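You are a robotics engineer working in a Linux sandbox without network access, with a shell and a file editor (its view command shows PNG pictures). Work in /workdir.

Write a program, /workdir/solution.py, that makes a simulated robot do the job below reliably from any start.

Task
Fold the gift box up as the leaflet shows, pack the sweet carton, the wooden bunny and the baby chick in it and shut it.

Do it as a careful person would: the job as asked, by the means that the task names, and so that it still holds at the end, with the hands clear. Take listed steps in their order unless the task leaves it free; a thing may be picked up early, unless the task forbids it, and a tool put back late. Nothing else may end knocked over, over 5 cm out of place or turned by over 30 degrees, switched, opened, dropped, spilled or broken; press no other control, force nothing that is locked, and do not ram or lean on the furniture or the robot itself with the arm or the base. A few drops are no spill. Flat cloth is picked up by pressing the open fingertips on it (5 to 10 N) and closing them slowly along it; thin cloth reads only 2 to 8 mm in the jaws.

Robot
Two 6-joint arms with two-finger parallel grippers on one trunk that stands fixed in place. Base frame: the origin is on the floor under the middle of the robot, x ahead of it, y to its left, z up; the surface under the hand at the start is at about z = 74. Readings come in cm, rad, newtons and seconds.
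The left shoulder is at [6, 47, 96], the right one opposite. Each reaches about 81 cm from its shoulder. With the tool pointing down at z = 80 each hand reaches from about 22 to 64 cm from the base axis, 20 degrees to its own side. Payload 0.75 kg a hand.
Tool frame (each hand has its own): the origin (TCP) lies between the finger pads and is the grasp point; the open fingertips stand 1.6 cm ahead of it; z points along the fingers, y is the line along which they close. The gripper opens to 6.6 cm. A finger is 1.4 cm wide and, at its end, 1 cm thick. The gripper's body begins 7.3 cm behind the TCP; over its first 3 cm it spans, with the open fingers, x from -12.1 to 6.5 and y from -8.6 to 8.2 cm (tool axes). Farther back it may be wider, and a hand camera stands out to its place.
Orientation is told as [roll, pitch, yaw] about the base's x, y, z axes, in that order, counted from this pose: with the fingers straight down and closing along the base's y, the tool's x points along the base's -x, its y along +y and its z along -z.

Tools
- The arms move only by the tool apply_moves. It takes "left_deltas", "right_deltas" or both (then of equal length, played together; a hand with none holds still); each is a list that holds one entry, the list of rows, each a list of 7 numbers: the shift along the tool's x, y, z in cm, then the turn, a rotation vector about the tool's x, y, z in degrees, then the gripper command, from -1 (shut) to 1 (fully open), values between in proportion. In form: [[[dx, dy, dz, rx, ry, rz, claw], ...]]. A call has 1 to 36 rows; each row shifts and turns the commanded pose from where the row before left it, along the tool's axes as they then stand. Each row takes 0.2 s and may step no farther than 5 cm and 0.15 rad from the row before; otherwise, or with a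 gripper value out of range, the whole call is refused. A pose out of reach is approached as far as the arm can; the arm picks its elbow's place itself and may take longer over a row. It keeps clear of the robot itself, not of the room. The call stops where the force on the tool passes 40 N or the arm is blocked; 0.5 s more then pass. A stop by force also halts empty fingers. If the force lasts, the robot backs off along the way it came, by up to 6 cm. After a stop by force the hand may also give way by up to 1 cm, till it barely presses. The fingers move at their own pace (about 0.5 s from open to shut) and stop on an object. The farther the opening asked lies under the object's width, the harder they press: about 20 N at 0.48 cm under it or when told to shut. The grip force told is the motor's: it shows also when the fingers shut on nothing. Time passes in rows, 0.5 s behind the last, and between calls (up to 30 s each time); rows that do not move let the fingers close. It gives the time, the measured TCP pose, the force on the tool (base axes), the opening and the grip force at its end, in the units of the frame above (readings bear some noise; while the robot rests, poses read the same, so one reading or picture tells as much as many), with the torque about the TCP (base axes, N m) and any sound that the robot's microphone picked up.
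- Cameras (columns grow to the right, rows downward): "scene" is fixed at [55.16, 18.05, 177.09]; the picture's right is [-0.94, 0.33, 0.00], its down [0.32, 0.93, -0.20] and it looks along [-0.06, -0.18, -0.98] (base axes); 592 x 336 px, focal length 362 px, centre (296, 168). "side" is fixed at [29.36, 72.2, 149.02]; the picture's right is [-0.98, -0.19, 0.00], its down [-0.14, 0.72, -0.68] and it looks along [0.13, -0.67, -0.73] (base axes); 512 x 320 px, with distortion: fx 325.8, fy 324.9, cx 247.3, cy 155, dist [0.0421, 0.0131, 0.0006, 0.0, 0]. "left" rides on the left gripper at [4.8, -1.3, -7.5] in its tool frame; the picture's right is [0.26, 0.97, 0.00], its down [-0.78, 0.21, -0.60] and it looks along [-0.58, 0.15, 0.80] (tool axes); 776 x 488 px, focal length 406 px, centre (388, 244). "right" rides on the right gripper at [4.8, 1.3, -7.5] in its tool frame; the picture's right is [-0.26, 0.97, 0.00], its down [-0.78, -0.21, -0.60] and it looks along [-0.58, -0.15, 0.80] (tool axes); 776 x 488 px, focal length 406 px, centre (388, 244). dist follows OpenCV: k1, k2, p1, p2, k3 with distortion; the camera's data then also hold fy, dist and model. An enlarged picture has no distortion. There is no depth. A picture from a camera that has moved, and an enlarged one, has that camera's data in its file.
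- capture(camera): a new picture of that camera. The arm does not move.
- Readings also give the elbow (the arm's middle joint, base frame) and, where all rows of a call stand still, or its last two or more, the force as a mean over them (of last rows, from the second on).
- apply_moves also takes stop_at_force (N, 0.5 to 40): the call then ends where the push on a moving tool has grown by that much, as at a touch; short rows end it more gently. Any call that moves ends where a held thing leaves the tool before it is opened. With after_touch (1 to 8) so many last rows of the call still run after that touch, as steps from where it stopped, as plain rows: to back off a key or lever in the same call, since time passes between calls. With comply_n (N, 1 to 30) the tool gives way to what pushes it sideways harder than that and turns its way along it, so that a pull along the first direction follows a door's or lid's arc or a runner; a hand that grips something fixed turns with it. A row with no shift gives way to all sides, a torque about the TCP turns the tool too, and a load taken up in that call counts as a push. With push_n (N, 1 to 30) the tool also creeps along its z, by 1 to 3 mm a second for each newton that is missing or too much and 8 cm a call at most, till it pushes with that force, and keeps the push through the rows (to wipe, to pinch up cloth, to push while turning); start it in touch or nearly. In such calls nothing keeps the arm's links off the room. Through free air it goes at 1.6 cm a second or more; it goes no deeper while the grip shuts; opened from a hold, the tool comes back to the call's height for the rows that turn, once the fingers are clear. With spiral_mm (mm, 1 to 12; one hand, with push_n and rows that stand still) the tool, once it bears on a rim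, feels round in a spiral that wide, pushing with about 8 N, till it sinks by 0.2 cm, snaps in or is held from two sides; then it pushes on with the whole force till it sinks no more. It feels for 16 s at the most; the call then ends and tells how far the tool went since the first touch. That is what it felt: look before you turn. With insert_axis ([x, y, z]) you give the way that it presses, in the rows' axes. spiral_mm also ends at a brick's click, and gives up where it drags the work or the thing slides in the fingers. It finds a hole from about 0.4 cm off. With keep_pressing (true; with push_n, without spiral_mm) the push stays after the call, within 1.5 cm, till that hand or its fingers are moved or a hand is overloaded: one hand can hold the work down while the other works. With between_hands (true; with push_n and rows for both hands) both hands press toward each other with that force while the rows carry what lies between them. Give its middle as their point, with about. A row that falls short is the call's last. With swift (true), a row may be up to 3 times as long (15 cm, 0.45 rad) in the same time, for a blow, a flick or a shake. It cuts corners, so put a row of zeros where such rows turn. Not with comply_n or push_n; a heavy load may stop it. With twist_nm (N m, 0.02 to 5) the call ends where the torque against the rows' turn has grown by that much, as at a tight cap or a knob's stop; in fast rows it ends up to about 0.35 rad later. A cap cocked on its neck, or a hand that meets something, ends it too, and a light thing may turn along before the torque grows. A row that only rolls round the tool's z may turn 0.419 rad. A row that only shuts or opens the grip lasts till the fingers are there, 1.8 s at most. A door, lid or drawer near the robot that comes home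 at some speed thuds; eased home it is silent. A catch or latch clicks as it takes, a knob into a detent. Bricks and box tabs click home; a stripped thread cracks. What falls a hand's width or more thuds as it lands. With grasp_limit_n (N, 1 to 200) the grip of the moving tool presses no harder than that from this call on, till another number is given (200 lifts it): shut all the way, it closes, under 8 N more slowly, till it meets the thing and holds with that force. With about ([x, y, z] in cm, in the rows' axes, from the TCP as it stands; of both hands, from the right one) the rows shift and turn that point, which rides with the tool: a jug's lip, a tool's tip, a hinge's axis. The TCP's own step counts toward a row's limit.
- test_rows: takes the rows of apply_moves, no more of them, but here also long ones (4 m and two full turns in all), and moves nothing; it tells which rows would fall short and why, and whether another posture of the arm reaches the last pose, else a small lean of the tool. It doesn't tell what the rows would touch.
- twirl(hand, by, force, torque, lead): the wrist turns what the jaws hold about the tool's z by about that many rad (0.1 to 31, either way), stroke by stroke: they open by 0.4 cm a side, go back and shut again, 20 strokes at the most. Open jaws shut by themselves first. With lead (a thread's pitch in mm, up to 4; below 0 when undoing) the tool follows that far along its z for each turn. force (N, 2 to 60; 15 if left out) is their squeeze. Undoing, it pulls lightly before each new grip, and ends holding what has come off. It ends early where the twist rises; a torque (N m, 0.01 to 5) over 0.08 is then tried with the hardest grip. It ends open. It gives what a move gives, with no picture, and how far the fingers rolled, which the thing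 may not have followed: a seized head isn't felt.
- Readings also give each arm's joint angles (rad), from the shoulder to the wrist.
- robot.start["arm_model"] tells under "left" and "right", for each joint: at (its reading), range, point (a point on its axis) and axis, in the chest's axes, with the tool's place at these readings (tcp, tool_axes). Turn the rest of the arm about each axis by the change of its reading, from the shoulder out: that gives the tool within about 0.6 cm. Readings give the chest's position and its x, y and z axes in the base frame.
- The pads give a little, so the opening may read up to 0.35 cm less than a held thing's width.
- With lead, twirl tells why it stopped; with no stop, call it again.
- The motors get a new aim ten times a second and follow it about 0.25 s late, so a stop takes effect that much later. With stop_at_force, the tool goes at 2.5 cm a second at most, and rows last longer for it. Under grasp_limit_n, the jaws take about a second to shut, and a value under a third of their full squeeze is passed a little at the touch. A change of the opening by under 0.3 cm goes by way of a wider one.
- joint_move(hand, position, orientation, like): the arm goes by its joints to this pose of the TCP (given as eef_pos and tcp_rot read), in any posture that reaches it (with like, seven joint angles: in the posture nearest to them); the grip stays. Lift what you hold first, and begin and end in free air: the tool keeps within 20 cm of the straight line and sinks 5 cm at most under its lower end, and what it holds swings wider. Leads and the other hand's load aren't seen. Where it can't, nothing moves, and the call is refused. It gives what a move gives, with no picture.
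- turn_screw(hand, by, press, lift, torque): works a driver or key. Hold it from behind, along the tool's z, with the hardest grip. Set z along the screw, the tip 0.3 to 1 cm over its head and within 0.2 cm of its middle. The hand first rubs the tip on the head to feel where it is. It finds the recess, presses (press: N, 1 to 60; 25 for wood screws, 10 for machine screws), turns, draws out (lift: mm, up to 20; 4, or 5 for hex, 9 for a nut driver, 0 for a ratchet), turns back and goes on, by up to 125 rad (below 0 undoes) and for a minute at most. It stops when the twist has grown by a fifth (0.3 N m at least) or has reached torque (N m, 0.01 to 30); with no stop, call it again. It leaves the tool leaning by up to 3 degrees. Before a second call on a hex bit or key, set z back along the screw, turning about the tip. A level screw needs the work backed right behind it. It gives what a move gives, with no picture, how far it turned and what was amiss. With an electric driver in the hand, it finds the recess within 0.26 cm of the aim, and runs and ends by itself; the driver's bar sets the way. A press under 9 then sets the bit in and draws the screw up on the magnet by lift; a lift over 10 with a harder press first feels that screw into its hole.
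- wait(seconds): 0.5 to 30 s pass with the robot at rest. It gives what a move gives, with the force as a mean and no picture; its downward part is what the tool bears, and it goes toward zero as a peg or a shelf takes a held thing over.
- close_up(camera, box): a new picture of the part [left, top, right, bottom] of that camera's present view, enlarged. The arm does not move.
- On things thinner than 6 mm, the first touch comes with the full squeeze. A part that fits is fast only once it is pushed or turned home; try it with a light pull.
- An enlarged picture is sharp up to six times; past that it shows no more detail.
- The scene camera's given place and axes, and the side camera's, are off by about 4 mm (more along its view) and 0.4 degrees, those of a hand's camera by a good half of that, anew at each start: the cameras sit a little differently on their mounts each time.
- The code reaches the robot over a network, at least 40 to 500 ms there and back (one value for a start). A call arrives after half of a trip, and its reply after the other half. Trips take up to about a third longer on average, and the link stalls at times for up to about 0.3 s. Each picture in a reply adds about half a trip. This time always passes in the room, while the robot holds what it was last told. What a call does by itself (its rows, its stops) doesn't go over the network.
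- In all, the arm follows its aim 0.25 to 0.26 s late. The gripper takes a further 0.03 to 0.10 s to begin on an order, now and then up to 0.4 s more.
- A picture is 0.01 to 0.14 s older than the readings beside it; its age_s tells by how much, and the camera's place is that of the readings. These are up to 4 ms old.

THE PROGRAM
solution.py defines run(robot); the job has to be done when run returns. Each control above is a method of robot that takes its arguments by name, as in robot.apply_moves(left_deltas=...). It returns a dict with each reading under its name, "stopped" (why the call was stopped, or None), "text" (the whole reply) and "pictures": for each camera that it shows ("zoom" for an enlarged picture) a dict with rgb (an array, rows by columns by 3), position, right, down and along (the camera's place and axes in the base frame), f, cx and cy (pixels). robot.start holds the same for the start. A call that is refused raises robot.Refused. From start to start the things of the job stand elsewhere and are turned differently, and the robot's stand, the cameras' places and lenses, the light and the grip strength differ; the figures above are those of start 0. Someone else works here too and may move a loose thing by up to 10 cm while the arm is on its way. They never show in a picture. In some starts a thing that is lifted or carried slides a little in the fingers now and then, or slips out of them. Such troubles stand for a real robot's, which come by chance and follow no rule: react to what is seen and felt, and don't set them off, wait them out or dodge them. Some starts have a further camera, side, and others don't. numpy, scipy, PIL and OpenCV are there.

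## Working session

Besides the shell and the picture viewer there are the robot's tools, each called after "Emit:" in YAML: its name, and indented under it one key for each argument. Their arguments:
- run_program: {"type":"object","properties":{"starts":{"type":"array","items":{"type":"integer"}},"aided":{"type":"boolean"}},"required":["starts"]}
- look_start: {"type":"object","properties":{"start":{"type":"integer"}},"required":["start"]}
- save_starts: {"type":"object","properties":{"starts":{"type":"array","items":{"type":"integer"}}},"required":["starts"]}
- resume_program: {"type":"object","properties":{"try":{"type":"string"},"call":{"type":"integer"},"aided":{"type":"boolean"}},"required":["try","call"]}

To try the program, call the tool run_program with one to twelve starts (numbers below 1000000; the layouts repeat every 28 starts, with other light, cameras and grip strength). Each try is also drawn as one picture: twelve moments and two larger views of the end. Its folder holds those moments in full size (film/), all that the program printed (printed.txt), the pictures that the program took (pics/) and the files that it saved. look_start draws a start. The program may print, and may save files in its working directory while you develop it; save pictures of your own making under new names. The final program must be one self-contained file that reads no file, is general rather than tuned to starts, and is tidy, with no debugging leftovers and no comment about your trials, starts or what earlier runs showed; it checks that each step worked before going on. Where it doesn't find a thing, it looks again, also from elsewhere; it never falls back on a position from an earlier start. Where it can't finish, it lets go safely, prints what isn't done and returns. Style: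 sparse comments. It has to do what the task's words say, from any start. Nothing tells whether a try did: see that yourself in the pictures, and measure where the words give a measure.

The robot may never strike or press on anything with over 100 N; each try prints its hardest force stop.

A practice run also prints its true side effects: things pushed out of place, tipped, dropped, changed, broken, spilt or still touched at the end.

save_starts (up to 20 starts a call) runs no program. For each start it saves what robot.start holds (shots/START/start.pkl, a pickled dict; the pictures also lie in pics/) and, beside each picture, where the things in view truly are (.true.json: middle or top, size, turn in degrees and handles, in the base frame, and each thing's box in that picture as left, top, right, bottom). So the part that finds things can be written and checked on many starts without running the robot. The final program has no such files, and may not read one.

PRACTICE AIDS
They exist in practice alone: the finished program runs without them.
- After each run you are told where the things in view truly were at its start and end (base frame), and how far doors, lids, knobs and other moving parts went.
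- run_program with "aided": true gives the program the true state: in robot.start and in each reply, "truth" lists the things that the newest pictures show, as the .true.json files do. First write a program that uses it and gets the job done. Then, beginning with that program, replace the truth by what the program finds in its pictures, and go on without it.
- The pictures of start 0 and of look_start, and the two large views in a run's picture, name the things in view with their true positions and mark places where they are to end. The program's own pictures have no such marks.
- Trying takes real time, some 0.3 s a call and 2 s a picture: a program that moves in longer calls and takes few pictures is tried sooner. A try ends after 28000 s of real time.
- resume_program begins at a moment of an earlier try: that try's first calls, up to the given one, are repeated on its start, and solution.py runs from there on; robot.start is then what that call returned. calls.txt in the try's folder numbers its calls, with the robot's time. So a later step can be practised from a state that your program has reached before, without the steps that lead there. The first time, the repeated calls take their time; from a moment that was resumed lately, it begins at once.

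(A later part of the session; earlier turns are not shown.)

```bash
cd /workdir; grep -n "carton" runs/080_start24/verbose.txt | head -5 | cut -c1-220; grep -h "^ I\|FAILED" runs/080_start*/log.txt | cut -c1-150; grep -B4 "STOP" runs/080_start1031/verbose.txt runs/080_start1017/verbose.txt | cut -c20-150
```

```text
4:   43 l travel box(37.1 12.0 -24) carton(33.3 -22.4 1.4 -74 t0) bunny(25.5 -25.1 1.2 196 t0) chick(17.7 -26.9 2.0 -74 t0)
98:   172 r 23.5 -8.6 1.25 e -0.2 0.2 0.1 f -5 -6 4 g0.0 carton(37.3 -6.5 1.4 -53 t0) bunny(31.0 -11.8 1.2 217 t0) chick(24.4 -16.3 2.0 -53 t0) 
110:   185 r 23.8 -9.2 1.26 e 0.1 0.4 1.0 f -6 -5 20 g0.0 carton(37.2 -6.9 1.4 -54 t0) bunny(30.8 -12.1 1.2 216 t0) chick(24.1 -16.3 2.0 -54 t0) 
119:   195 r 23.7 -9.2 1.25 e 0.0 0.5 1.0 f -8 -7 20 g0.0 carton(37.2 -6.9 1.4 -56 t0) bunny(30.6 -11.9 1.2 214 t0) chick(23.7 -16.0 2.0 -56 t0) 
121:   197 r 23.5 -8.5 1.29 e -0.3 0.1 0.0 f -7 -8 4 g0.0 carton(37.0 -6.7 1.4 -57 t0) 
 I c4 e [-0.5 -0.2 -1.6] r [-0.4  0.5  0.4] 0/0 | 2/0 | 3/0 y1 | end -0/0
 F FAILED the left hand can't reach [64.  19.6 75.2]
 I no reach -16.7
 I no reach -19.1
 A  [STOP 75 stopped in row 5 (right hand): the force on the tool passed its limit ]FAILED stopped in row 5 (right hand): the force on the to
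 F FAILED the left hand can't reach [60.   1.4 75.4] [SHORT 245 ["right hand out of reach, approached as far as the arm can: row 5 (row 5: the arm wou
112 238s cpu27 14m lift the back wall: l0.6 [SHORT 117 ['left hand out of reach, approached as far as the arm can: row 3 (row 3: the arm would meet th
 I c4 e [-1.1 -0.4 -1.5] r [-0.5  0.1  0.3] 0/0 | 2/0 | 4/4 y1 | end 1/1
 J c7 e [ 0.  -1.2 -1.8] r [-1.3 -0.1  0.1] 2/2 |  [STOP 238 stopped in row 2 (right hand): the force on the tool passed its limit ]FAILED stopped in 
 E c8 e [-0.  -1.3 -1.8] r [ 0.2  0.2 -0.1] 0/-0 | 3/2 | FAILED the left hand can't reach [62.1 10.7 76. ]
 I no reach -28.7
 I c5 e [-1.1  0.4  1.3] r [ 0.2  0.4 -0.4] 0/-0 | 2/1 | 5/4 y0 | end 0/-0
 B FAILED the right hand can't reach [55.8 -8.  75.4]
 I no reach -14.6
 I c4 e [-0.3  0.1  1.7] r [ 0.2  0.5 -0.6] -0/0 | 2/1 | 5/5 y-1 | end 0/-0
 F FAILED the right hand can't reach [51.5 -8.1 74.3]
 I c5 e [-0.6  0.2  1.8] r [ 0.3  0.5 -0.8] 0/0 | 2/1 | 5/5 y0 | end -0/0
verbose.txt-   234 l 23.5 9.8 0.19 e -0.2 0.2 -0.2 f -4 4 12 g0.0  
verbose.txt-   235 l 23.5 8.7 0.21 e -0.1 -0.1 0.0 f -3 10 4 g0.0  
verbose.txt-   236 l 23.6 8.6 0.22 e -0.1 -0.1 0.0 f -5 10 4 g0.0  
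verbose.txt-   237 r -1.7 -4.6 0.57 e 0.3 -0.1 -0.1 f -1 -5 22 g6.5 box(39.0 15.0 -14) 
verbose.txt: [STOP 238 stopped in row 2 (right hand): the force on the tool passed its limit ]   238 l 23.7 7.8 0.57 e 0.0 0.0 0.0 

verbose.txt-   69 l 23.3 6.6 2.31 e -0.3 -1.9 0.3 f -2 6 2 g0.0 Ba4 Li4 
verbose.txt-   70 r -1.7 -2.2 0.60 e -0.6 0.0 -0.0 f 0 -2 23 g6.6  
verbose.txt-   71 l 23.8 11.4 2.97 e 0.2 0.4 -0.0 f 5 -3 -3 g0.0 Ba0 Li-0 
verbose.txt-   74 l 23.7 9.5 0.33 e 0.1 -0.1 -0.1 f -2 2 11 g0.0  
verbose.txt: [STOP 75 stopped in row 5 (right hand): the force on the tool passed its limit ]   75 l 23.7 8.8 0.38 e 0.0 0.0 0.0 f 
```

```bash
cd /workdir && wc -l m_*.py && cat m_core.py
```

```text
   144 m_box.py
   225 m_cal.py
   173 m_core.py
   264 m_job.py
   191 m_motion.py
   114 m_plan.py
    86 m_room.py
   540 m_task.py
   239 m_track.py
   268 m_vision.py
  2244 total
import math
import re
from collections import Counter
from contextlib import suppress
from functools import cache, lru_cache

import cv2
import numpy as np
from scipy.ndimage import map_coordinates
from scipy.optimize import least_squares
from scipy.spatial.transform import Rotation

TABLE = 74.0
HANDS = ("left", "right")
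TIP = 1.6  # fingertips ahead of the TCP
X, Y, Z = np.eye(3)
DOWN = np.diag([-1.0, 1.0, -1.0])
JOINTS = [0, 1, 3, 4, 5, 6]
LAG = np.array([4.8, 2.8, 8.8, 3.6, 2.3, 5.6]) / 1000  # joint friction, as the angle by which a joint trails
LAG_LOADED = np.array([0.0, 1.4, 0.0, 0.0, 0.0, 0.0]) / 1000  # this and the next two: rad for each N m
GIVE = np.array([12.0, 3.5, 5.0, 40.0, 9.0, 40.0]) / 1000
SAG = np.array([0.0, 2.9, 2.0, 10.0, 8.0, 0.0]) / 1000


class Failed(Exception):
    """A step went wrong and may be tried again."""


class Stuck(Exception):
    """The job can't be finished."""


def unit(v):
    v = np.asarray(v, float)
    return v / np.linalg.norm(v, axis=-1, keepdims=True)


def rot(v):
    return cv2.Rodrigues(np.asarray(v, float))[0]


def turn(axis, degrees):
    return rot(np.asarray(axis, float) * np.radians(degrees))


def rotvec(R):
    return Rotation.from_matrix(R).as_rotvec()


def from_rpy(rpy):
    return Rotation.from_euler("xyz", rpy).as_matrix() @ DOWN


def cross(a, b):
    return np.array([a[1] * b[2] - a[2] * b[1], a[2] * b[0] - a[0] * b[2], a[0] * b[1] - a[1] * b[0]])


def tool_axes(along, closing):
    z = along / math.hypot(*along)
    x = cross(closing, z)
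    x = x / math.hypot(*x)
    return np.array([x, cross(z, x), z]).T


class Arm:
    """Kinematics of one arm. True poses are those of the fingertips, with the joints' offsets added."""

    def __init__(self, name, start):
        m = start["arm_model"][name]
        chest = np.array([0.0, 0.0, round(start["chest position"][2], 1)])
        self.name = name
        self.at = np.array(m["at"])[JOINTS]
        self.points = np.array(m["point"])[JOINTS] + chest
        self.axes = unit(np.array(m["axis"])[JOINTS])
        self.limits = np.array(m["range"])[JOINTS]
        self.R = Rotation.from_matrix(np.array(m["tool_axes"]).T).as_matrix()
        self.tip = np.array(m["tcp"]) + chest + TIP * self.R[:, 2]
        self.offset, self.shy = np.zeros(6), 0.0
        self.measure()
        self.grip = 1.0
        self.read(start)
        self.reset()
        self.sent, self.lessons = (self.raw[0] + [0.15, 0.05, 0.9], DOWN), 0
        cam = start["pictures"][name]
        axes = self.raw[1].T @ np.column_stack([cam["right"], cam["down"], cam["along"]])
        self.told_mount = np.array([4.8, -1.3 if name == "left" else 1.3, -7.5 - TIP]), Rotation.from_matrix(axes).as_matrix()
        self.mount = self.told_mount

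    def measure(self):
        tip, _, P, A = self.chain(np.zeros(6))
        self.shoulder, self.sense = P[1], np.sign(A[0, 2])
        self.upper, self.fore, self.hand = (np.linalg.norm(v) for v in (P[2] - P[1], P[4] - P[2], tip - P[4]))
        self.crook = math.atan2(*(P[2] - P[1])[::2])

    def read(self, r):
        n = self.name
        R = from_rpy(r[n + "_tcp_rot"])
        self.raw = (np.array(r[n + "_eef_pos"]) + TIP * R[:, 2], R)
        self.q = self.ik(*self.raw, np.array(r[n + "_joint angles"])[JOINTS])[0]
        self.gap = r[n + "_finger_gap"]
        self.force = np.array(r[n + "_force"])

    def reset(self):
        self.sent = self.raw
        self.lead = np.zeros(6)
        self.q_goal = self.q.copy()
        self.push, self.twist = np.zeros(3), 0.0

    def learn(self):
        """Corrects the reckoning of the commanded pose by where a move through free air has left the arm."""
        self.lessons += 1
        miss = self.pose[0] - self.goal[0]
        if np.linalg.norm(miss) > 0.9:
            self.sent = self.fk(self.q + self.lead - self.slack(self.q, np.zeros(3))[1])
        else:
            self.sent = (self.sent[0] + np.clip(miss, -0.5, 0.5) * max(1 / (self.lessons + 1), 0.15), self.sent[1])

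    def slack(self, q, force):
        """How far each joint trails its command, and how far it gives way under the arm's weight, that force and the hand's twist."""
        p, _, P, A = self.chain(q)
        masses = np.array([(P[1] + P[2]) / 2, (P[2] + P[4]) / 2, 0.6 * P[4] + 0.4 * p])
        borne = np.array([7.8, 6.9, 8.8]) * (np.arange(6)[:, None] <= [1, 2, 4])
        lever = borne @ masses - borne.sum(1)[:, None] * P
        weight = (lever[:, 0] * A[:, 1] - lever[:, 1] * A[:, 0]) / 100
        return LAG + LAG_LOADED * np.abs(weight), SAG * weight - GIVE * (np.cross(A, p - P) @ force / 100 + self.twist * A[:, 2])

    def chain(self, q):
        R, t, P, A = np.eye(3), np.zeros(3), np.empty((6, 3)), np.empty((6, 3))
        for i in range(6):
            P[i], A[i] = R @ self.points[i] + t, R @ self.axes[i]
            R = R @ rot(self.axes[i] * (q[i] - self.at[i]))
            t = P[i] - R @ self.points[i]
        return R @ self.tip + t, R @ self.R, P, A

    def fk(self, q):
        return self.chain(q)[:2]

    def ik(self, p, R, q):
        q = np.array(q, float)
        for _ in range(25):
            p0, R0, P, A = self.chain(q)
            e = np.r_[p - p0, 20 * cv2.Rodrigues(R @ R0.T)[0].ravel()]
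            if np.abs(e).max() < 2e-3:
                break
            J = np.vstack([np.cross(A, p0 - P).T, 20 * A.T])
            d = J.T @ np.linalg.solve(J @ J.T + 0.05 * np.eye(6), e)
            q = np.clip(q + d * min(1.0, 0.4 / np.abs(d).max()), *self.limits.T)
        return q, np.abs(e).max()

    def posture(self, p, R):
        """Joint angles for this pose with the elbow up and the wrist bent down, how far it is out of reach, and the elbow."""
        x, y, z = p - self.hand * R[:, 2] - self.shoulder
        r, heading, a, b = math.hypot(x, y), math.atan2(y, x), self.upper, self.fore
        bend = math.acos(min(max((r * r + z * z - a * a - b * b) / (2 * a * b), -1), 1))
        rise = math.atan2(r, z) - math.atan2(b * math.sin(bend), a + b * math.cos(bend))
        ch, sh, c, s = math.cos(heading), math.sin(heading), math.cos(rise + bend), math.sin(rise + bend)
        W = np.array([[ch * c, sh * c, -s], [-sh, ch, 0], [ch * s, sh * s, c]]) @ R
        q = np.array([self.sense * heading, rise - self.crook, bend + self.crook, self.sense * math.atan2(W[1, 2], W[0, 2]),
                      math.acos(min(W[2, 2], 1)), self.sense * math.atan2(W[2, 1], -W[2, 0])])
        elbow = self.shoulder + a * np.array([ch * math.sin(rise), sh * math.sin(rise), math.cos(rise)])
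        return q, max(math.hypot(r, z) - a - b, 0), elbow

    @property
    def pose(self):
        return self.fk(self.q + self.offset)

    @property
    def goal(self):
        return self.fk(self.q_goal + self.offset)

    def camera(self, q=None):
        p, R = self.fk((self.q if q is None else q) + self.offset)
        return p + R @ self.mount[0], R @ self.mount[1]
```

```bash
cd /workdir && cat m_task.py
```

```text
from m_plan import *

# ---------------------------------------------------------------- folding
PRELOADS = (3.6, 4.4, 3.0)
# each gift's way into the box, as y there and height over its final place; the bunny shoves the carton aside to make room
WAYS_IN = {"carton": [(-3.8, 1.5), (-3.8, 0)], "bunny": [(1.3, 1.5), (1.3, 0.3), (-0.45, 0.3), (0, 0.3), (0, 0)], "chick": [(4.5, 1.4), (3.95, 0.2), (3.95, 0)]}


def rim_stance(p, inward, edge, tilt, lean, camera):
    """The pose with the lowest corner of the shut fingers' back at p, facing an edge of the card.

    The tool tilts along the edge and leans away from the card; its camera looks along the edge (1) or against it (-1)."""
    R = tool_axes(-Z, cross(camera * edge, -Z))
    R = turn(cross(inward, Z), lean) @ turn(cross(Z, edge), tilt) @ R
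    return p - R[:, 1] * np.sign(R[:, 1] @ inward) - 0.7 * R[:, 0] * np.sign(R[:, 0] @ edge), R


def in_tray(points, place):
    return ((points - [*place[:2], 0]) @ turn(Z, place[2]))[..., :2]


def outside_tray(points, place, half):
    """How far each point lies outside the tray's outline."""
    return (np.abs(in_tray(points, place)) - half).max(-1)


def side_wall(h):
    return tuple(f"{h} {part}" for part in ("outer", "top", "inner", "front ear", "back ear"))


class Folder(Planner):
    def __init__(self, robot):
        super().__init__(robot)
        self.bent = {}

    def pressing(self, kind, g, seeds, spread, force, grip=-1, limit=6.5):
        """Ways to press the blank on the table: a place and a stance."""
        def plan(x, y, *stance):
            R = self.stance(g, *stance)
            return way(self.at(g, x, min(y, limit), CARD) + Z * bear(R, Z, gap_of(grip)), R, grip, -force * Z), ("floor", *side_wall(g)[:3])
        return Hold(kind, plan, seeds, spread, force)

    def on_floor(self, g):
        """Ways to press the floor with both open fingertips, so that the blank can't turn."""
        def plan(x, y, heading, lean):
            R = turn(Z, -SIDE[g] * heading) @ self.stance(g, -lean, 0, 0)
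            return way(self.at(g, x, min(y, 6.5), CARD) + Z * bear(R, Z), R, 1, -20 * Z), ("floor", "front", *side_wall(g)[:3])
        return Hold("floor", plan, [(-1, 2, 55, 35), (-1, 5, 70, 47), (0, 2, 20, 30)], (1.5, 2, 12, 8), 20)

    def on_flap(self, g):
        return self.pressing("flap", g, [(0, 18.5, 0, 17, -90), (0, 18.5, 0, 35, 90)], (0, 0.5, 0, 8, 0), 18, 1, 19.5)

    def on_front(self, g):
        """Ways to pinch the standing front wall."""
        def plan(y, out, camera):
            R = self.stance(g, 0, out, camera)
            return way(self.box.folded({"front": 91}).point([-WIDE - 3.6, SIDE[g] * min(y, 5.5), 0], "front"), R, grip_of(3)), ("front",)
        now, upright = (box.point([-WIDE - 4.8, 0, 0], "front") for box in (self.box, self.box.folded({"front": 91})))
        return Hold("front", plan, [(2.8, 35, -90), (4, 30, 90), (1.4, 33, -90)], (1, 7, 0), 7, pinch=True, entry=now - upright)

    def on_tuck(self, g):
        """Ways to pinch the standing tuck flap."""
        def plan(out, aside, camera):
            c, s = polar(out)
            R = tool_axes(self.box.vector([-c, -SIDE[g] * s, 0], "tuck"), self.box.vector([0, 0, -SIDE[g] * camera], "tuck"))
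            return way(self.box.point([TUCK_AT + 2.0, SIDE[g] * aside, 0], "tuck"), R, 0), ("tuck", "lid")
        return Hold("tuck", plan, [(35, 4, 1), (55, 5, 1), (55, 5, -1)], (12, 0.5, 0), 2, pinch=True)

    def behind(self, g):
        """Ways to set a finger behind the box, so that it can't slide away."""
        def plan(y, height, *stance):
            R, n = self.stance(g, *stance), -self.box.vector(Z, "back")
            return way(self.box.point([WIDE + height, SIDE[g] * y, 0], "back") + n * (0.1 + bear(R, n)), R, -1), ("back", "lid")
        return Hold("behind", plan, [(3, 3.5, 45, 65, camera) for camera in (0, 90, 180)], (1, 0.5, 8, 6, 30), 0)

    def shift_tray(self, h, place):
        """Moves the tray to that place by its rim, gripped near the corner that lies on the blank."""
        now, half = self.tray
        places = np.linspace(now, place, 4)
        card = box_cloud(self.box)[:, :3]
        corner = half * np.sign(in_tray(card[outside_tray(card, now, half).argmin()], now))

        def pose(at, side, along, camera, tilt):
            across = np.eye(3)[round(side)] * np.sign(corner[round(side)])
            rim = np.array([*corner, 0]) - 0.1 * across - along * np.eye(3)[1 - round(side)] * np.sign(corner[1 - round(side)])
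            turned = turn(Z, at[2])
            R = turned @ turn(across, tilt) @ tool_axes(-Z, camera * across)
            return turned @ rim + [*at[:2], TABLE + 0.5 + bear(R, Z)], R

        def plan(*option):
            return [(way(*pose(at, *option), grip_of(2.4)), self.box, tuple(NAMES)) for at in (now, place)]

        def act(*option):
            path = [pose(at, *option) for at in places]
            self.travel(h, path[0][0] + 4 * Z, path[0][1], grip_of(2.4))
            self.settle(h)
            self.move(h, way(*path[0], speed=4), way(), way(grip=-1), *[way()] * 4)
            if self.arms[h].gap > 1.2:
                raise Failed("the tray's rim is not in the fingers")
            self.move(h, *[way(p + 0.4 * Z, R, speed=3) for p, R in path], way(*path[-1]), way(), *[way(grip=grip_of(2.4))] * 3, way(path[-1][0] + 5 * Z, speed=6))
            return {}
        return Step(h, plan, [(side, 3, camera, 0) for side in (0, 1) for camera in (1, -1)], (0, 0.7, 0, 8), act)

    def catch_edge(self, h, p, R, inward, more=0.0):
        """Sets the shut fingertips on the table and slides them to p, against an edge. Gives how far from p it was felt, and the force on it."""
        arm, preload = self.arms[h], PRELOADS[(self.attempt - 1) % len(PRELOADS)] + more
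        self.travel(h, p - 0.8 * inward + Z, R, -1)
        self.settle(h)
        self.move(h, way(p - 0.8 * inward, speed=3), way(push=-4 * Z), way(push=-9 * Z))
        level, down = p + (arm.pose[0] - p) * Z, 2.5
        self.move(h, way(level - 0.8 * inward, push=-3 * Z), way(level, push=preload * inward - 4 * Z, speed=2), *[way(push=preload * inward - f * Z) for f in (3, down)])
        for _ in range(5):
            stuck, hovering = (arm.pose[0] - p) @ inward < -0.4, arm.pose[0][2] > level[2] + 0.06
            if not (stuck or hovering):
                break
            down += 3 if hovering else -1.2  # rubber that sticks on the table slides once it presses less
            self.move(h, way(push=preload * inward - down * Z))
        error = level - p + np.interp((arm.pose[0] - p) @ inward, (-1.1, -0.4, 0, 0.6), (-0.7, 0, 0, 0.6)) * inward
        self.move(h, way(p + error, push=preload * inward - max(down - 1, 1.5) * Z))
        return error, preload

    def brace(self, g, twist):
        """Has the holding hand twist the blank about the upright with that many N m."""
        arm = self.arms[g]
        arm.twist = twist
        self.move(g, way(push=arm.push))

    def lift_back(self, h):
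        """Raises back wall, lid and tuck flap as one, by the flap's side edge."""
        inward, ahead = self.along(h, 0, -1, 0), self.box.vector(X)

        def pose(a, tilt):
            c, s = polar(a)
            ce, se = polar(a + min(a / 4, 3))
            R = turn(self.box.vector([ce, 0, se]), -SIDE[h] * np.interp(a, (0, 2, 10, 20, 36), (-4, 9, 14, 16, 35))) @ self.stance(h, -tilt, 0, 0)
            return self.at(h, WIDE + 17.7 * c, 7.84, 17.7 * s) - R[:, 1] * np.sign(R[:, 1] @ inward) + 0.7 * R[:, 0] * np.sign(R[:, 0] @ ahead), R

        def plan(tilt):
            return [(way(*pose(a, tilt), -1), self.box.folded({"back": b, "lid": b / 4}), ("tuck", "lid")) for a, b in ((0, 0), (3, 2), (20, 17), (44, 38))]

        def act(tilt):
            error, preload = self.catch_edge(h, *pose(0, tilt), inward, 1.0 * (self.box["back"] < 3))
            arc = [way(pose(a, tilt)[0] + error, pose(a, tilt)[1], push=preload * inward, speed=12) for a in (0.5, 1.2, 2, 3, 6, 10, 15, 20, 25, 30, 35, 40, 44)]
            self.move(h, *arc)
            self.wait(6)
            self.move(h, *arc[-2:-5:-1], way(), way(arc[-4][0] - 2.5 * inward))
            return {"back": 12, "lid": 0}
        return Step(h, plan, [(14,)], (4,), act, self.on_floor(OTHER[h]))

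    def bend_back(self, h, angle):
        """Hooks the shut fingers behind the tuck flap and bends the back wall over."""
        now = self.box["back"]
        start = max(now - 14, 5)
        deep, rest = 7.84 - min(2.84, 17.8 * np.radians(now - start) * 0.8), max(0.6 * angle - 14, start)

        def pose(a, y, *option):
            c, s = polar(a)
            stance = (np.interp(a, (start, angle), ends) for ends in zip(option[:3], option[3:]))
            return self.at(h, WIDE + 17.8 * c + 0.9 * s, y, 17.8 * s - 0.9 * c), self.stance(h, *stance)

        def plan(*option):
            return [(way(*pose(start, y, *option), -1), self.box, touched) for y, touched in ((10.5, ()), (deep, ("tuck", "lid")))] + \
                   [(way(*pose(a + 6, 5, *option), -1), self.box.folded({"back": a, "lid": 9}), ("tuck", "lid")) for a in np.linspace(now + 10, angle, 5)]

        def act(*option):
            self.travel(h, *pose(start, 10.5, *option), -1)
            self.move(h, way(*pose(start, deep, *option), speed=8), *[way(*pose(a, 5, *option), speed=12) for a in np.linspace(start, angle + 6, 14)[1:]])
            self.wait(8 if angle > 100 else 5)
            self.bent["back"] = angle
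            self.move(h, *[way(*pose(a, 5, *option), speed=12) for a in np.linspace(angle, rest, 8)], way(*pose(rest, 11, *option)))
            return {"back": 0.58 * angle, "lid": 5}
        if now < 40:
            return Step(h, plan, [(0, 48, 90, 0, 48, 90)], (8, 2, 15, 8, 6, 20), act, self.on_flap(OTHER[h]))
        return Step(h, plan, [(0, 40, 60, 0, 20, 30), (0, 40, 0, 0, 25, 0)], (8, 4, 25, 8, 8, 25), act, self.on_flap(OTHER[h]))

    def carry(self, h, place):
        """Moves the box by its standing tuck flap."""
        boxes = [self.box.placed(at) for at in np.linspace(self.box.state[:3], place, 7)]

        def pose(box, out, aside, back=0.0):
            c, s = polar(out)
            R = tool_axes(box.vector([-c, -SIDE[h] * s, 0], "tuck"), box.vector([0, 0, -SIDE[h]], "tuck"))
            return box.point([TUCK_AT + 1.0, SIDE[h] * aside, 0], "tuck") - back * R[:, 2], R

        def plan(*option):
            raised = [(p + 3 * Z, R) for p, R in (pose(box, *option) for box in boxes[::6])]
            return [(way(*pose(box, *option), 0), box, ("tuck", "lid")) for box in boxes[::3]] + \
                   [(way(*at, 0), box, ("tuck", "lid")) for box, up in zip(boxes[::6], raised) for at in (up, pose(box, *option, 7))]

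        def act(*option):
            path = [pose(box, *option) for box in boxes]
            self.travel(h, *pose(self.box, *option, 7), 1)
            self.confirm()
            self.move(h, way(*path[0], speed=8), way(grip=-1), way(), way(), way())
            self.carrying = True
            self.move(h, *[way(p + 3 * Z, R, speed=6) for p, R in path], way(), way())
            self.carrying, self.box = False, boxes[-1]
            self.move(h, way(*path[-1], speed=4), way(), way(grip=1), way(), way(), way(*pose(self.box, *option, 7), speed=8))
            return {}
        return Step(h, plan, [(30, 4), (55, 5)], (12, 0.5), act)

    def lift_front(self, h):
        """Raises the front wall by its edge."""
        forward, edge = self.box.vector(X), self.along(h, 0, 1, 0)

        def pose(a, aside, tilt, camera):
            c, s = polar(a)
            r = np.interp(a, (30, 62), (5.98, 4.8))
            return rim_stance(self.at(h, -WIDE - r * c - 0.1 * s, aside, r * s), forward, edge, tilt, np.interp(a, (0, 6, 17), (-4, 10, 16)), camera)

        def plan(*option):
            return [(way(*pose(a, *option), -1), self.box.folded({"front": a}), ("front",)) for a in (0, 6, 17, 50, 95)]

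        def act(*option):
            def arc(*angles):
                error, preload = self.catch_edge(h, *pose(0, *option), forward)
                self.move(h, *[way(pose(a, *option)[0] + error, pose(a, *option)[1], push=np.interp(a, (45, 72), (preload, 0)) * forward, speed=8) for a in angles])
            # a first short lift leaves the edge off the table, where the fingers get a safe hold of it
            arc(2, 4, 6, 11, 17, 24)
            self.wait(2)
            self.move(h, way(), way(pose(0, *option)[0] - 0.8 * forward + 1.5 * Z, pose(0, *option)[1]))
            arc(2, 4, 6, 11, 17, 25, *np.linspace(33, 100, 11))
            self.wait(5)
            self.move(h, way(self.at(h, -9, option[0], 5.2), speed=8), way(self.at(h, -9.5, option[0], 7)))
            return {"front": 50}
        hold = self.pressing("far floor", OTHER[h], [(2, 3, -22, 30, 182)], (0.7, 0.5, 7, 7, 20), 18)
        return Step(h, plan, [(3.5, 11, 1), (3.5, 11, -1)], (0.4, 3, 0), act, hold)

    def bend(self, h, name, spot, angle, seeds, spread, hold):
        """Pushes a panel over at a spot on its back and keeps it there a while, so that it springs back to stand square."""
        now = self.box[name]

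        def pose(a, *option):
            R = self.stance(h, *(np.interp(a, (45, 148), ends) for ends in zip(option[:3], option[-3:])))
            box = self.box.folded({name: a})
            n = -box.vector(Z, name)
            overhang = 1.2 * np.clip(R[:, 2] @ n, 0, 0.6)  # the panel's free edge then rides on the finger's flank
            return box.point([spot[0], SIDE[h] * spot[1], 0], name) + n * (0.1 + overhang + bear(R, n)), R

        def plan(*option):
            return [(way(*pose(now - 22, *option), -1), self.box, ())] + [(way(*pose(a, *option), -1), self.box.folded({name: a}), (name,)) for a in np.linspace(now, angle, 7)]

        def act(*option):
            self.travel(h, *pose(now - 22, *option), -1)
            self.move(h, *[way(*pose(a, *option), speed=6) for a in np.linspace(now - 22, angle, 18)[1:]])
            self.wait(8)
            self.bent[name] = angle
            self.move(h, *[way(*pose(a, *option), speed=8) for a in np.linspace(angle, 67, 7)[1:]])
            return {name: 0.59 * angle}
        return Step(h, plan, seeds, spread, act, hold)

    def bend_front(self, h, angle):
        return self.bend(h, "front", (-WIDE - 4.8, 2.2), angle, [(-22, 12, 90)], (6, 8, 20), self.on_flap(OTHER[h]))

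    def fold_ear(self, h, wall, angle):
        x, seeds = (8.3, [(3, 45, 82, -24, 59, 70)]) if wall == "back" else (-8.3, [(-15, 8, 135, -7, 9, 185), (-18, 38, 40, -12, 62, 76)])
        return self.bend(h, f"{h} {wall} ear", (x, EAR_AT + 3.9), angle, seeds, (10, 10, 30) * 2, self.on_front(OTHER[h]))

    def fold_wing(self, h, angle):
        seeds = [(4, 68, 150, -50, 69, 182), (5, 60, 85, -45, 59, -80)]
        return self.bend(h, f"{h} wing", (16.8, WING_AT + 4.1), angle, seeds, (10, 8, 30) * 2, self.on_tuck(OTHER[h]))

    def square_back(self, h):
        """Pulls the back wall upright by its ear."""
< truncated lines 265-287 >
...  def lift_side(self, h):
        """Bends a side flap's free end up by its edge."""
        inward, edge = self.along(h, 0, -1, 0), -self.box.vector(X)

        def pose(a, x, tilt):
            c, s = polar(a)
            return rim_stance(self.at(h, x, 15.4 + 5.98 * c, 5.98 * s), inward, edge, np.interp(a, (2, 20), (7, tilt)), np.interp(a, (0, 9, 33), (-4, 10, 25)), -1)

        def plan(*option):
            return [(way(*pose(a, *option), -1), self.rolled(h, 0, a), (f"{h} inner",)) for a in (0, 20, 33, 62)]

        def act(*option):
            error, preload = self.catch_edge(h, *pose(0, *option), inward)
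            lead = (0, 0.25, 0.1, 0.4)[(self.attempt - 1) % 4]
            self.move(h, *[way(pose(a, *option)[0] + error + np.interp(a, (0, 14), (lead, 0.4)) * inward, pose(a, *option)[1], push=-preload * self.along(h, 0, *polar(a)), speed=8)
                           for a in (2, 5, 9, 19, 33, 48, 62)])
            self.wait(4)
            self.move(h, way(*pose(45, *option), speed=8), way(pose(30, *option)[0] - 3 * inward))
            return {f"{h} top": 5, f"{h} inner": 23}
        return Step(h, plan, [(0, 0)], (0.4, 5), act, self.on_front(OTHER[h]))

    def leaning(self, h, lean, tilt, camera):
        """Tool axes that close across a side wall, and the way out of the box along their closing line."""
        inward = self.along(h, 0, -1, 0)
        R = turn(cross(inward, Z), lean) @ self.stance(h, -tilt, 0, camera)
        return R, -R[:, 1] * np.sign(R[:, 1] @ inward)

    def on_side(self, h, box, lean, reach, x, tilt, camera=0):
        """The pose with the shut fingers on the back of a side's inner wall, that far from its crease."""
        R, out = self.leaning(h, lean, tilt, camera)
        n = -box.vector(Z, f"{h} inner")
        under = (5.8 - reach) * np.tan(np.radians(np.clip(90 - lean - box[f"{h} outer"] - box.over(h), 0, 35)))
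        return box.point([x, SIDE[h] * (INNER_AT + reach), 0], f"{h} inner") + n * (0.1 + under + bear(R, n, -1)) + 0.5 * out, R, -1

    def raise_side(self, h):
        """Gets under a side wall's lifted end and pushes the wall up against the ears."""
        inward, over = self.along(h, 0, -1, 0), self.box.over(h)
        boxes = [self.rolled(h, *a) for a in ((10, over + 28), (24, max(over + 28, 54)), (44, 63), (66, 68), (89, 80), (62, 62), (40, 36))]

        def entry(x, tilt, late):
            R, out = self.leaning(h, 28, tilt, 0)
            edges = [self.rolled(h, 0, over + a).point([x, SIDE[h] * 21.4, 0], f"{h} inner") for a in (0, 10, 22)]
            under = R[:, 2] * min(edges[0][2] - TABLE - 0.65, 1.6) / -R[2, 2] + out + 0.3 * inward
            return [way(edges[0] + under - 1.8 * inward, R, -1)] + [way(edge + under, speed=4) for edge in edges]

        def course(x, tilt, late):
            return [way(*self.on_side(h, box, lean, reach, x, np.interp(box[f"{h} outer"], (0, 90), (tilt, late))), speed=6)
                    for box, lean, reach in zip(boxes, (28, 26, 22, 20, 20, 20, 22), (3.6, 3, 2.8, 2.6, 2.6, 2.6, 2.6))]

        def plan(*option):
            return [(point, box, side_wall(h)) for point, box in zip(entry(*option)[:1] + course(*option), [self.box] + boxes)]

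        def act(*option):
            self.travel(h, *entry(*option)[0][:3])
            self.move(h, *entry(*option), *course(*option)[:5], *[way()] * 15)
            self.move(h, *course(*option)[5:])
            return {f"{h} outer": 48, f"{h} top": 10, f"{h} inner": 28}
        return Step(h, plan, [(0, 0, 28)], (0.4, 5, 4), act, self.on_front(OTHER[h]))

    def crease_side(self, h):
        """Pushes a raised side wall against the ears and presses the narrow strip on its top flat."""
        arm, inward = self.arms[h], self.along(h, 0, -1, 0)
        outer, top, inner = (self.box[name] for name in side_wall(h)[:3])
        boxes = [self.box.folded(dict(zip(side_wall(h), folds))) for folds in [(a, top, inner) for a in np.linspace(outer, 91, 4)] + [(90, 20, 70)]]

        def path(x, tilt, late, camera):
            poses = [self.on_side(h, box, lean, 0.4, x, np.interp(box[f"{h} outer"], (50, 90), (tilt, late)), camera) for box, lean in zip(boxes, (16, 14, 11, 8, 0))]
            return [(poses[0][0] - 2 * inward, *poses[0][1:])] + poses

        def plan(*option):
            return [(way(*pose), box, side_wall(h)) for pose, box in zip(path(*option), [self.box] + boxes)]

        def act(*option):
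            poses = path(*option)
            self.travel(h, *poses[0])
            self.settle(h)
            self.move(h, *[way(*pose, speed=4) for pose in poses[1:-1]])
            self.move(h, way(*poses[-1], push=inward - 2 * Z, speed=2), way(push=2 * inward - 8 * Z), way(push=3 * inward - 14 * Z))
            start = arm.pose[0]
            for force in (6, 8, 10, 11):
                self.press(h, force * inward - 23 * Z)
                if arm.pose[0][2] < start[2] - 0.3 or (arm.pose[0] - start) @ inward > 1:
                    break
            self.wait(3)
            self.move(h, way(push=2 * inward - 8 * Z), way(), way(poses[-1][0] - 1.5 * inward + 1.5 * Z, speed=4), way(poses[-1][0] - 5 * inward + 4 * Z))
            return {f"{h} outer": 50, f"{h} top": 45, f"{h} inner": 45}
        return Step(h, plan, [(0, 15, 22, 180), (0.8, 16, 38, 0)], (0.4, 6, 3, 0), act, self.on_front(OTHER[h]))

    def roll_side(self, h):
        """Takes a creased side wall between the fingers, rolls it over the ears and draws its tabs into their slots."""
        arm, inward, outer = self.arms[h], self.along(h, 0, -1, 0), self.box[f"{h} outer"]
        boxes = [self.rolled(h, *a) for a in [(a, 110) for a in np.linspace(outer, 90, 3)] + [(90, a) for a in (122, 143, 162, 180)]]

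        def path(x, first, tilt, late):
            first = max(first, 22)
            wide = np.interp(first, (22, 42), (5.2, 3))
            # the tool's lean, its opening and its depth below the ridge
            course = [(first, wide, 0.9), (first / 2 + 9, wide / 2 + 1.5, 0.9), (17, 3, 0.9), (8, 2.6, 1.3), (2, 2.2, 2), (0, 1.5, 2.5), (0, 0.7, 2.5)]
            poses = []
            for box, (lean, gap, deep) in zip(boxes, course):
                R, out = self.leaning(h, lean, np.interp(lean, (4, 22), (late, tilt)), 180)
                aside = 0.1 + deep * np.tan(np.radians(max(lean + box[f"{h} outer"] - 90, 0))) - gap / 2
                poses.append((box.point([x, SIDE[h] * TOP_AT, 0], f"{h} outer") - deep * self.along(h, 0, *polar(90 - lean)) + aside * out, R, grip_of(gap)))
            return [(poses[0][0] - 2 * inward + 2.5 * Z, *poses[0][1:])] + poses

        def plan(*option):
            return [(way(*pose), box, side_wall(h)) for pose, box in zip(path(*option), [self.box] + boxes)]

        def act(*option):
            poses = path(*option)
            p, R, _ = poses[-1]
            self.travel(h, *poses[0])
            self.settle(h)
            self.move(h, *[way(*pose, speed=4) for pose in poses[1:4]])
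            for pose in poses[4:-1]:
                self.move(h, way(*pose, speed=2), way())
                if arm.pose[0][2] > pose[0][2] + 1.3:
                    raise Failed("the side wall does not go between the fingers")
            for lift in (0.3, 0.7, 1.2):
                self.move(h, way(p + lift * Z, R, -1, speed=1), *[way()] * 5, grasp_limit_n=10)
                if arm.gap < 0.8:
                    break
            if 0.3 < arm.gap < 1.3:
                self.move(h, way(), way(), way(p - 0.9 * Z, push=-6 * Z, speed=2), way(push=-6 * Z), grasp_limit_n=3)
            self.move(h, way(grip=grip_of(2.5), push=-3 * Z), way(), way(p - 4.5 * R[:, 2], speed=8), grasp_limit_n=200)
            return {f"{h} outer": 90, f"{h} top": 88, f"{h} inner": 92}
        return Step(h, plan, [(-0.6, 26, 6, 18), (0.8, 30, 40, 26)], (0.3, 3, 6, 4), act, self.on_front(OTHER[h]))

    def click_side(self, h):
        """Presses a rolled wall down till its tabs click."""
        def pose(x, *stance):
            R = self.stance(h, *stance)
            return self.at(h, x, 8.85, HIGH + 0.3) + Z * bear(R, Z), R

        def plan(*option):
            return [(way(*pose(*option), -1), self.box, side_wall(h)[:3])]

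        def act(*option):
            p, R = pose(*option)
            self.travel(h, p + 1.5 * Z, R, -1)
            self.move(h, way(p, speed=3), way(push=-6 * Z), way(push=-14 * Z), *[way(push=-23 * Z)] * 3)
            self.move(h, way(), way(p + 3 * Z, speed=8))
            return {f"{h} outer": 90, f"{h} top": 90, f"{h} inner": 90}
        return Step(h, plan, [(0, -14, 4, 180), (0, -33, 4, 0)], (0.3, 6, 2, 8), act, self.on_front(OTHER[h]))

    def pack(self, h, gift):
        arm, wide = self.arms[h], grip_of(gift.width + 1.5)

        def poses(ahead, out, flip, pick_ahead, pick_out):
            R = turn(Z, gift.heading + flip - self.box.state[2]) @ self.stance(h, ahead + pick_ahead, out + pick_out, 180)
            S = self.stance(h, ahead, out, 180)
            height, x = 0.25 + bear(R, Z, gift.width + 1.5), 0.5 - 0.6 * polar(flip)[0] * (gift.name == "bunny")
            course = [self.box.point([x, y, 0.1 + max(height, 0.15 + bear(S, Z, gift.width)) + up]) for y, up in WAYS_IN[gift.name]]
            return gift.foot + height * Z, R, [course[0] + 7 * Z] + course, S

        def plan(*option):
            p, R, course, S = poses(*option)
            return [(way(p + up * Z, R, wide), self.box, ()) for up in (0, 8)] + [None] + \
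                   [(way(goal, S, grip_of(gift.width)), self.box, ("floor",)) for goal in (course[0], course[1], course[-1])]

        def set_down(R, course):
            self.travel(h, course[0], R, load=gift.width)
            self.settle(h)
            self.move(h, way(course[1], speed=8))
            if abs(arm.gap - gift.width) > 1.3 or arm.pose[0][2] > course[1][2] + 0.9:
                raise Failed(f"the {gift.name} did not get down")
            self.move(h, *[way(p, speed=3) for p in course[2:]], way())
            self.carrying = False
            self.move(h, way(grip=grip_of(arm.gap + 0.78)), way(), way(), way(course[-1] + 1.2 * Z, speed=3), way(course[1] + 2 * Z), way(course[0], speed=8), grasp_limit_n=200)

        def act(*option):
            p, R, course, S = poses(*option)
            self.travel(h, p + 5.5 * Z, R, wide)
            self.settle(h)
            self.confirm()
            p = p + self.aim(h, gift)
            self.move(h, way(p + 4 * Z, speed=6), way(p), way(), way(grip=-1), *[way()] * 5, grasp_limit_n=14)
            if abs(arm.gap - gift.width) > 1.3:
                raise Failed(f"the {gift.name} is not in the fingers")
            self.carrying = True
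            self.stowed.discard(gift.name)
            try:
                self.move(h, way(p + 8 * Z, speed=10))
                set_down(S, course)
            except Failed:
                if self.carrying and arm.gap > 1.5:
                    self.back_out(h)
                    set_down(R, [p + 8 * Z, p + 1.5 * Z, p])
                raise
            self.stowed.add(gift.name)
            self.note({gift.name: Gift(gift.name, [*course[-1][:2], TABLE + CARD], self.box.state[2] - option[2])})
            return {}
        seeds = [(-18, 0, flip, 0, 0) for flip in (0, 180) + (90, 270) * (gift.name == "chick")]
        return Step(h, plan, seeds, (2, 0.7, 0, 2.5, 0.7 if gift.name == "chick" else 1.6), act)

    def fold_tuck(self, h, angle):
        """Pinches the tuck flap from the side and turns it about its crease."""
        now, left = self.box["tuck"], self.box.folded({"tuck": 0.6 * angle})

        def bent(a):
            return self.box.folded({"tuck": a, "lid": self.box["lid"] + min((a - now) / 2, 9)})

        def pose(box, slant, camera, back=0.0):
            c, s = polar(slant)
            R = tool_axes(box.vector([-s, -SIDE[h] * c, 0], "tuck"), box.vector([0, 0, camera], "tuck"))
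            return box.point([TUCK_AT + 2.8, SIDE[h] * 5.8, 0], "tuck") - back * R[:, 2], R

        def plan(*option):
            boxes = [bent(a) for a in np.linspace(now, angle, 5)]
            return [(way(*pose(self.box, *option, 5), 0), self.box, ("tuck",))] + [(way(*pose(box, *option), -0.9), box, ("tuck", f"{h} wing")) for box in boxes]

        def act(*option):
            self.travel(h, *pose(self.box, *option, 5), 0.3)
            self.move(h, way(*pose(self.box, *option), speed=6), *[way(grip=-1)] * 4)
            self.move(h, *[way(*pose(bent(a), *option), speed=5) for a in np.linspace(now, angle, 12)[1:]])
            self.wait(7)
            self.move(h, way(*pose(bent(0.8 * angle), *option), speed=5), way(*pose(left, *option)), *[way(grip=-0.4)] * 3, way(*pose(left, *option, 6), speed=8))
            return {"tuck": 0.59 * angle}
        return Step(h, plan, [(17, 1), (17, -1)], (10, 0), act, self.behind(OTHER[h]))

    def shut_lid(self, h):
        """Brings the lid down with a finger on the tuck flap, which it bends in, and then with the other one on the lid."""
        back, tuck, total = self.box["back"], self.box["tuck"], self.box["back"] + self.box["lid"]
        course = [(total, tuck - 25), (total, tuck)] + [(total + 14, tuck + 16)] * bool(total < 125) + [c for c in [(122, 98), (138, 112)] if c[0] > total + 18]
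        course = (course + [(max(total, 148), 113), (157, 111)]) * bool(total < 157)
        boxes, ends = ([self.box.folded({"lid": a - back, "tuck": t}) for a, t in part] for part in (course, ((167, 100), (180, 90))))

        def path(y, out, first, last, camera):
            def axes(a):
                R = self.stance(h, np.interp(a, (100, 150), (first, last)), out, camera)
                return R, R[:, 1] * np.sign(R[:, 1] @ self.box.vector(X))
            poses = []
            for box, (a, _) in zip(boxes, course):
                (R, rear), n = axes(a), -box.vector(Z, "tuck")
                p = box.point([TUCK_AT + 2.7, SIDE[h] * y, 0], "tuck") + n * (0.1 + 0.7 * abs(R[:, 0] @ n) + max(n @ rear, 0))
                poses.append((p + 2.25 * rear, R, grip_of(4.5)))
            R, rear = axes(180)
            lid = [(box.point([TUCK_AT - 4.2, SIDE[h] * y, 0], "lid") + Z * (0.1 + 0.7 * abs(R[2, 0])) - 3.2 * rear, R, grip_of(6.4)) for box in ends]
            return (poses or [(lid[0][0] + 4 * Z, *lid[0][1:])]) + lid

        def plan(*option):
            return [(way(*pose), box, ("tuck", "lid")) for pose, box in zip(path(*option), [self.box] + boxes[1:] + ends)]

        def act(*option):
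            poses = path(*option)
            self.travel(h, *poses[0])
            for pose in poses[1:]:
                self.move(h, way(*pose, speed=4))
            self.move(h, way(push=-6 * Z))
            if self.arms[h].pose[0][2] < poses[-1][0][2] + 0.6:
                self.wait(10)
            self.move(h, way(poses[-1][0] + 5 * Z, speed=5))
            return {"lid": 178 - back, "tuck": 90}
        return Step(h, plan, [(0, 25, 0, -12, 90), (0, 25, 0, -12, -90)], (1, 8, 8, 4, 0), act, self.behind(OTHER[h]))
```

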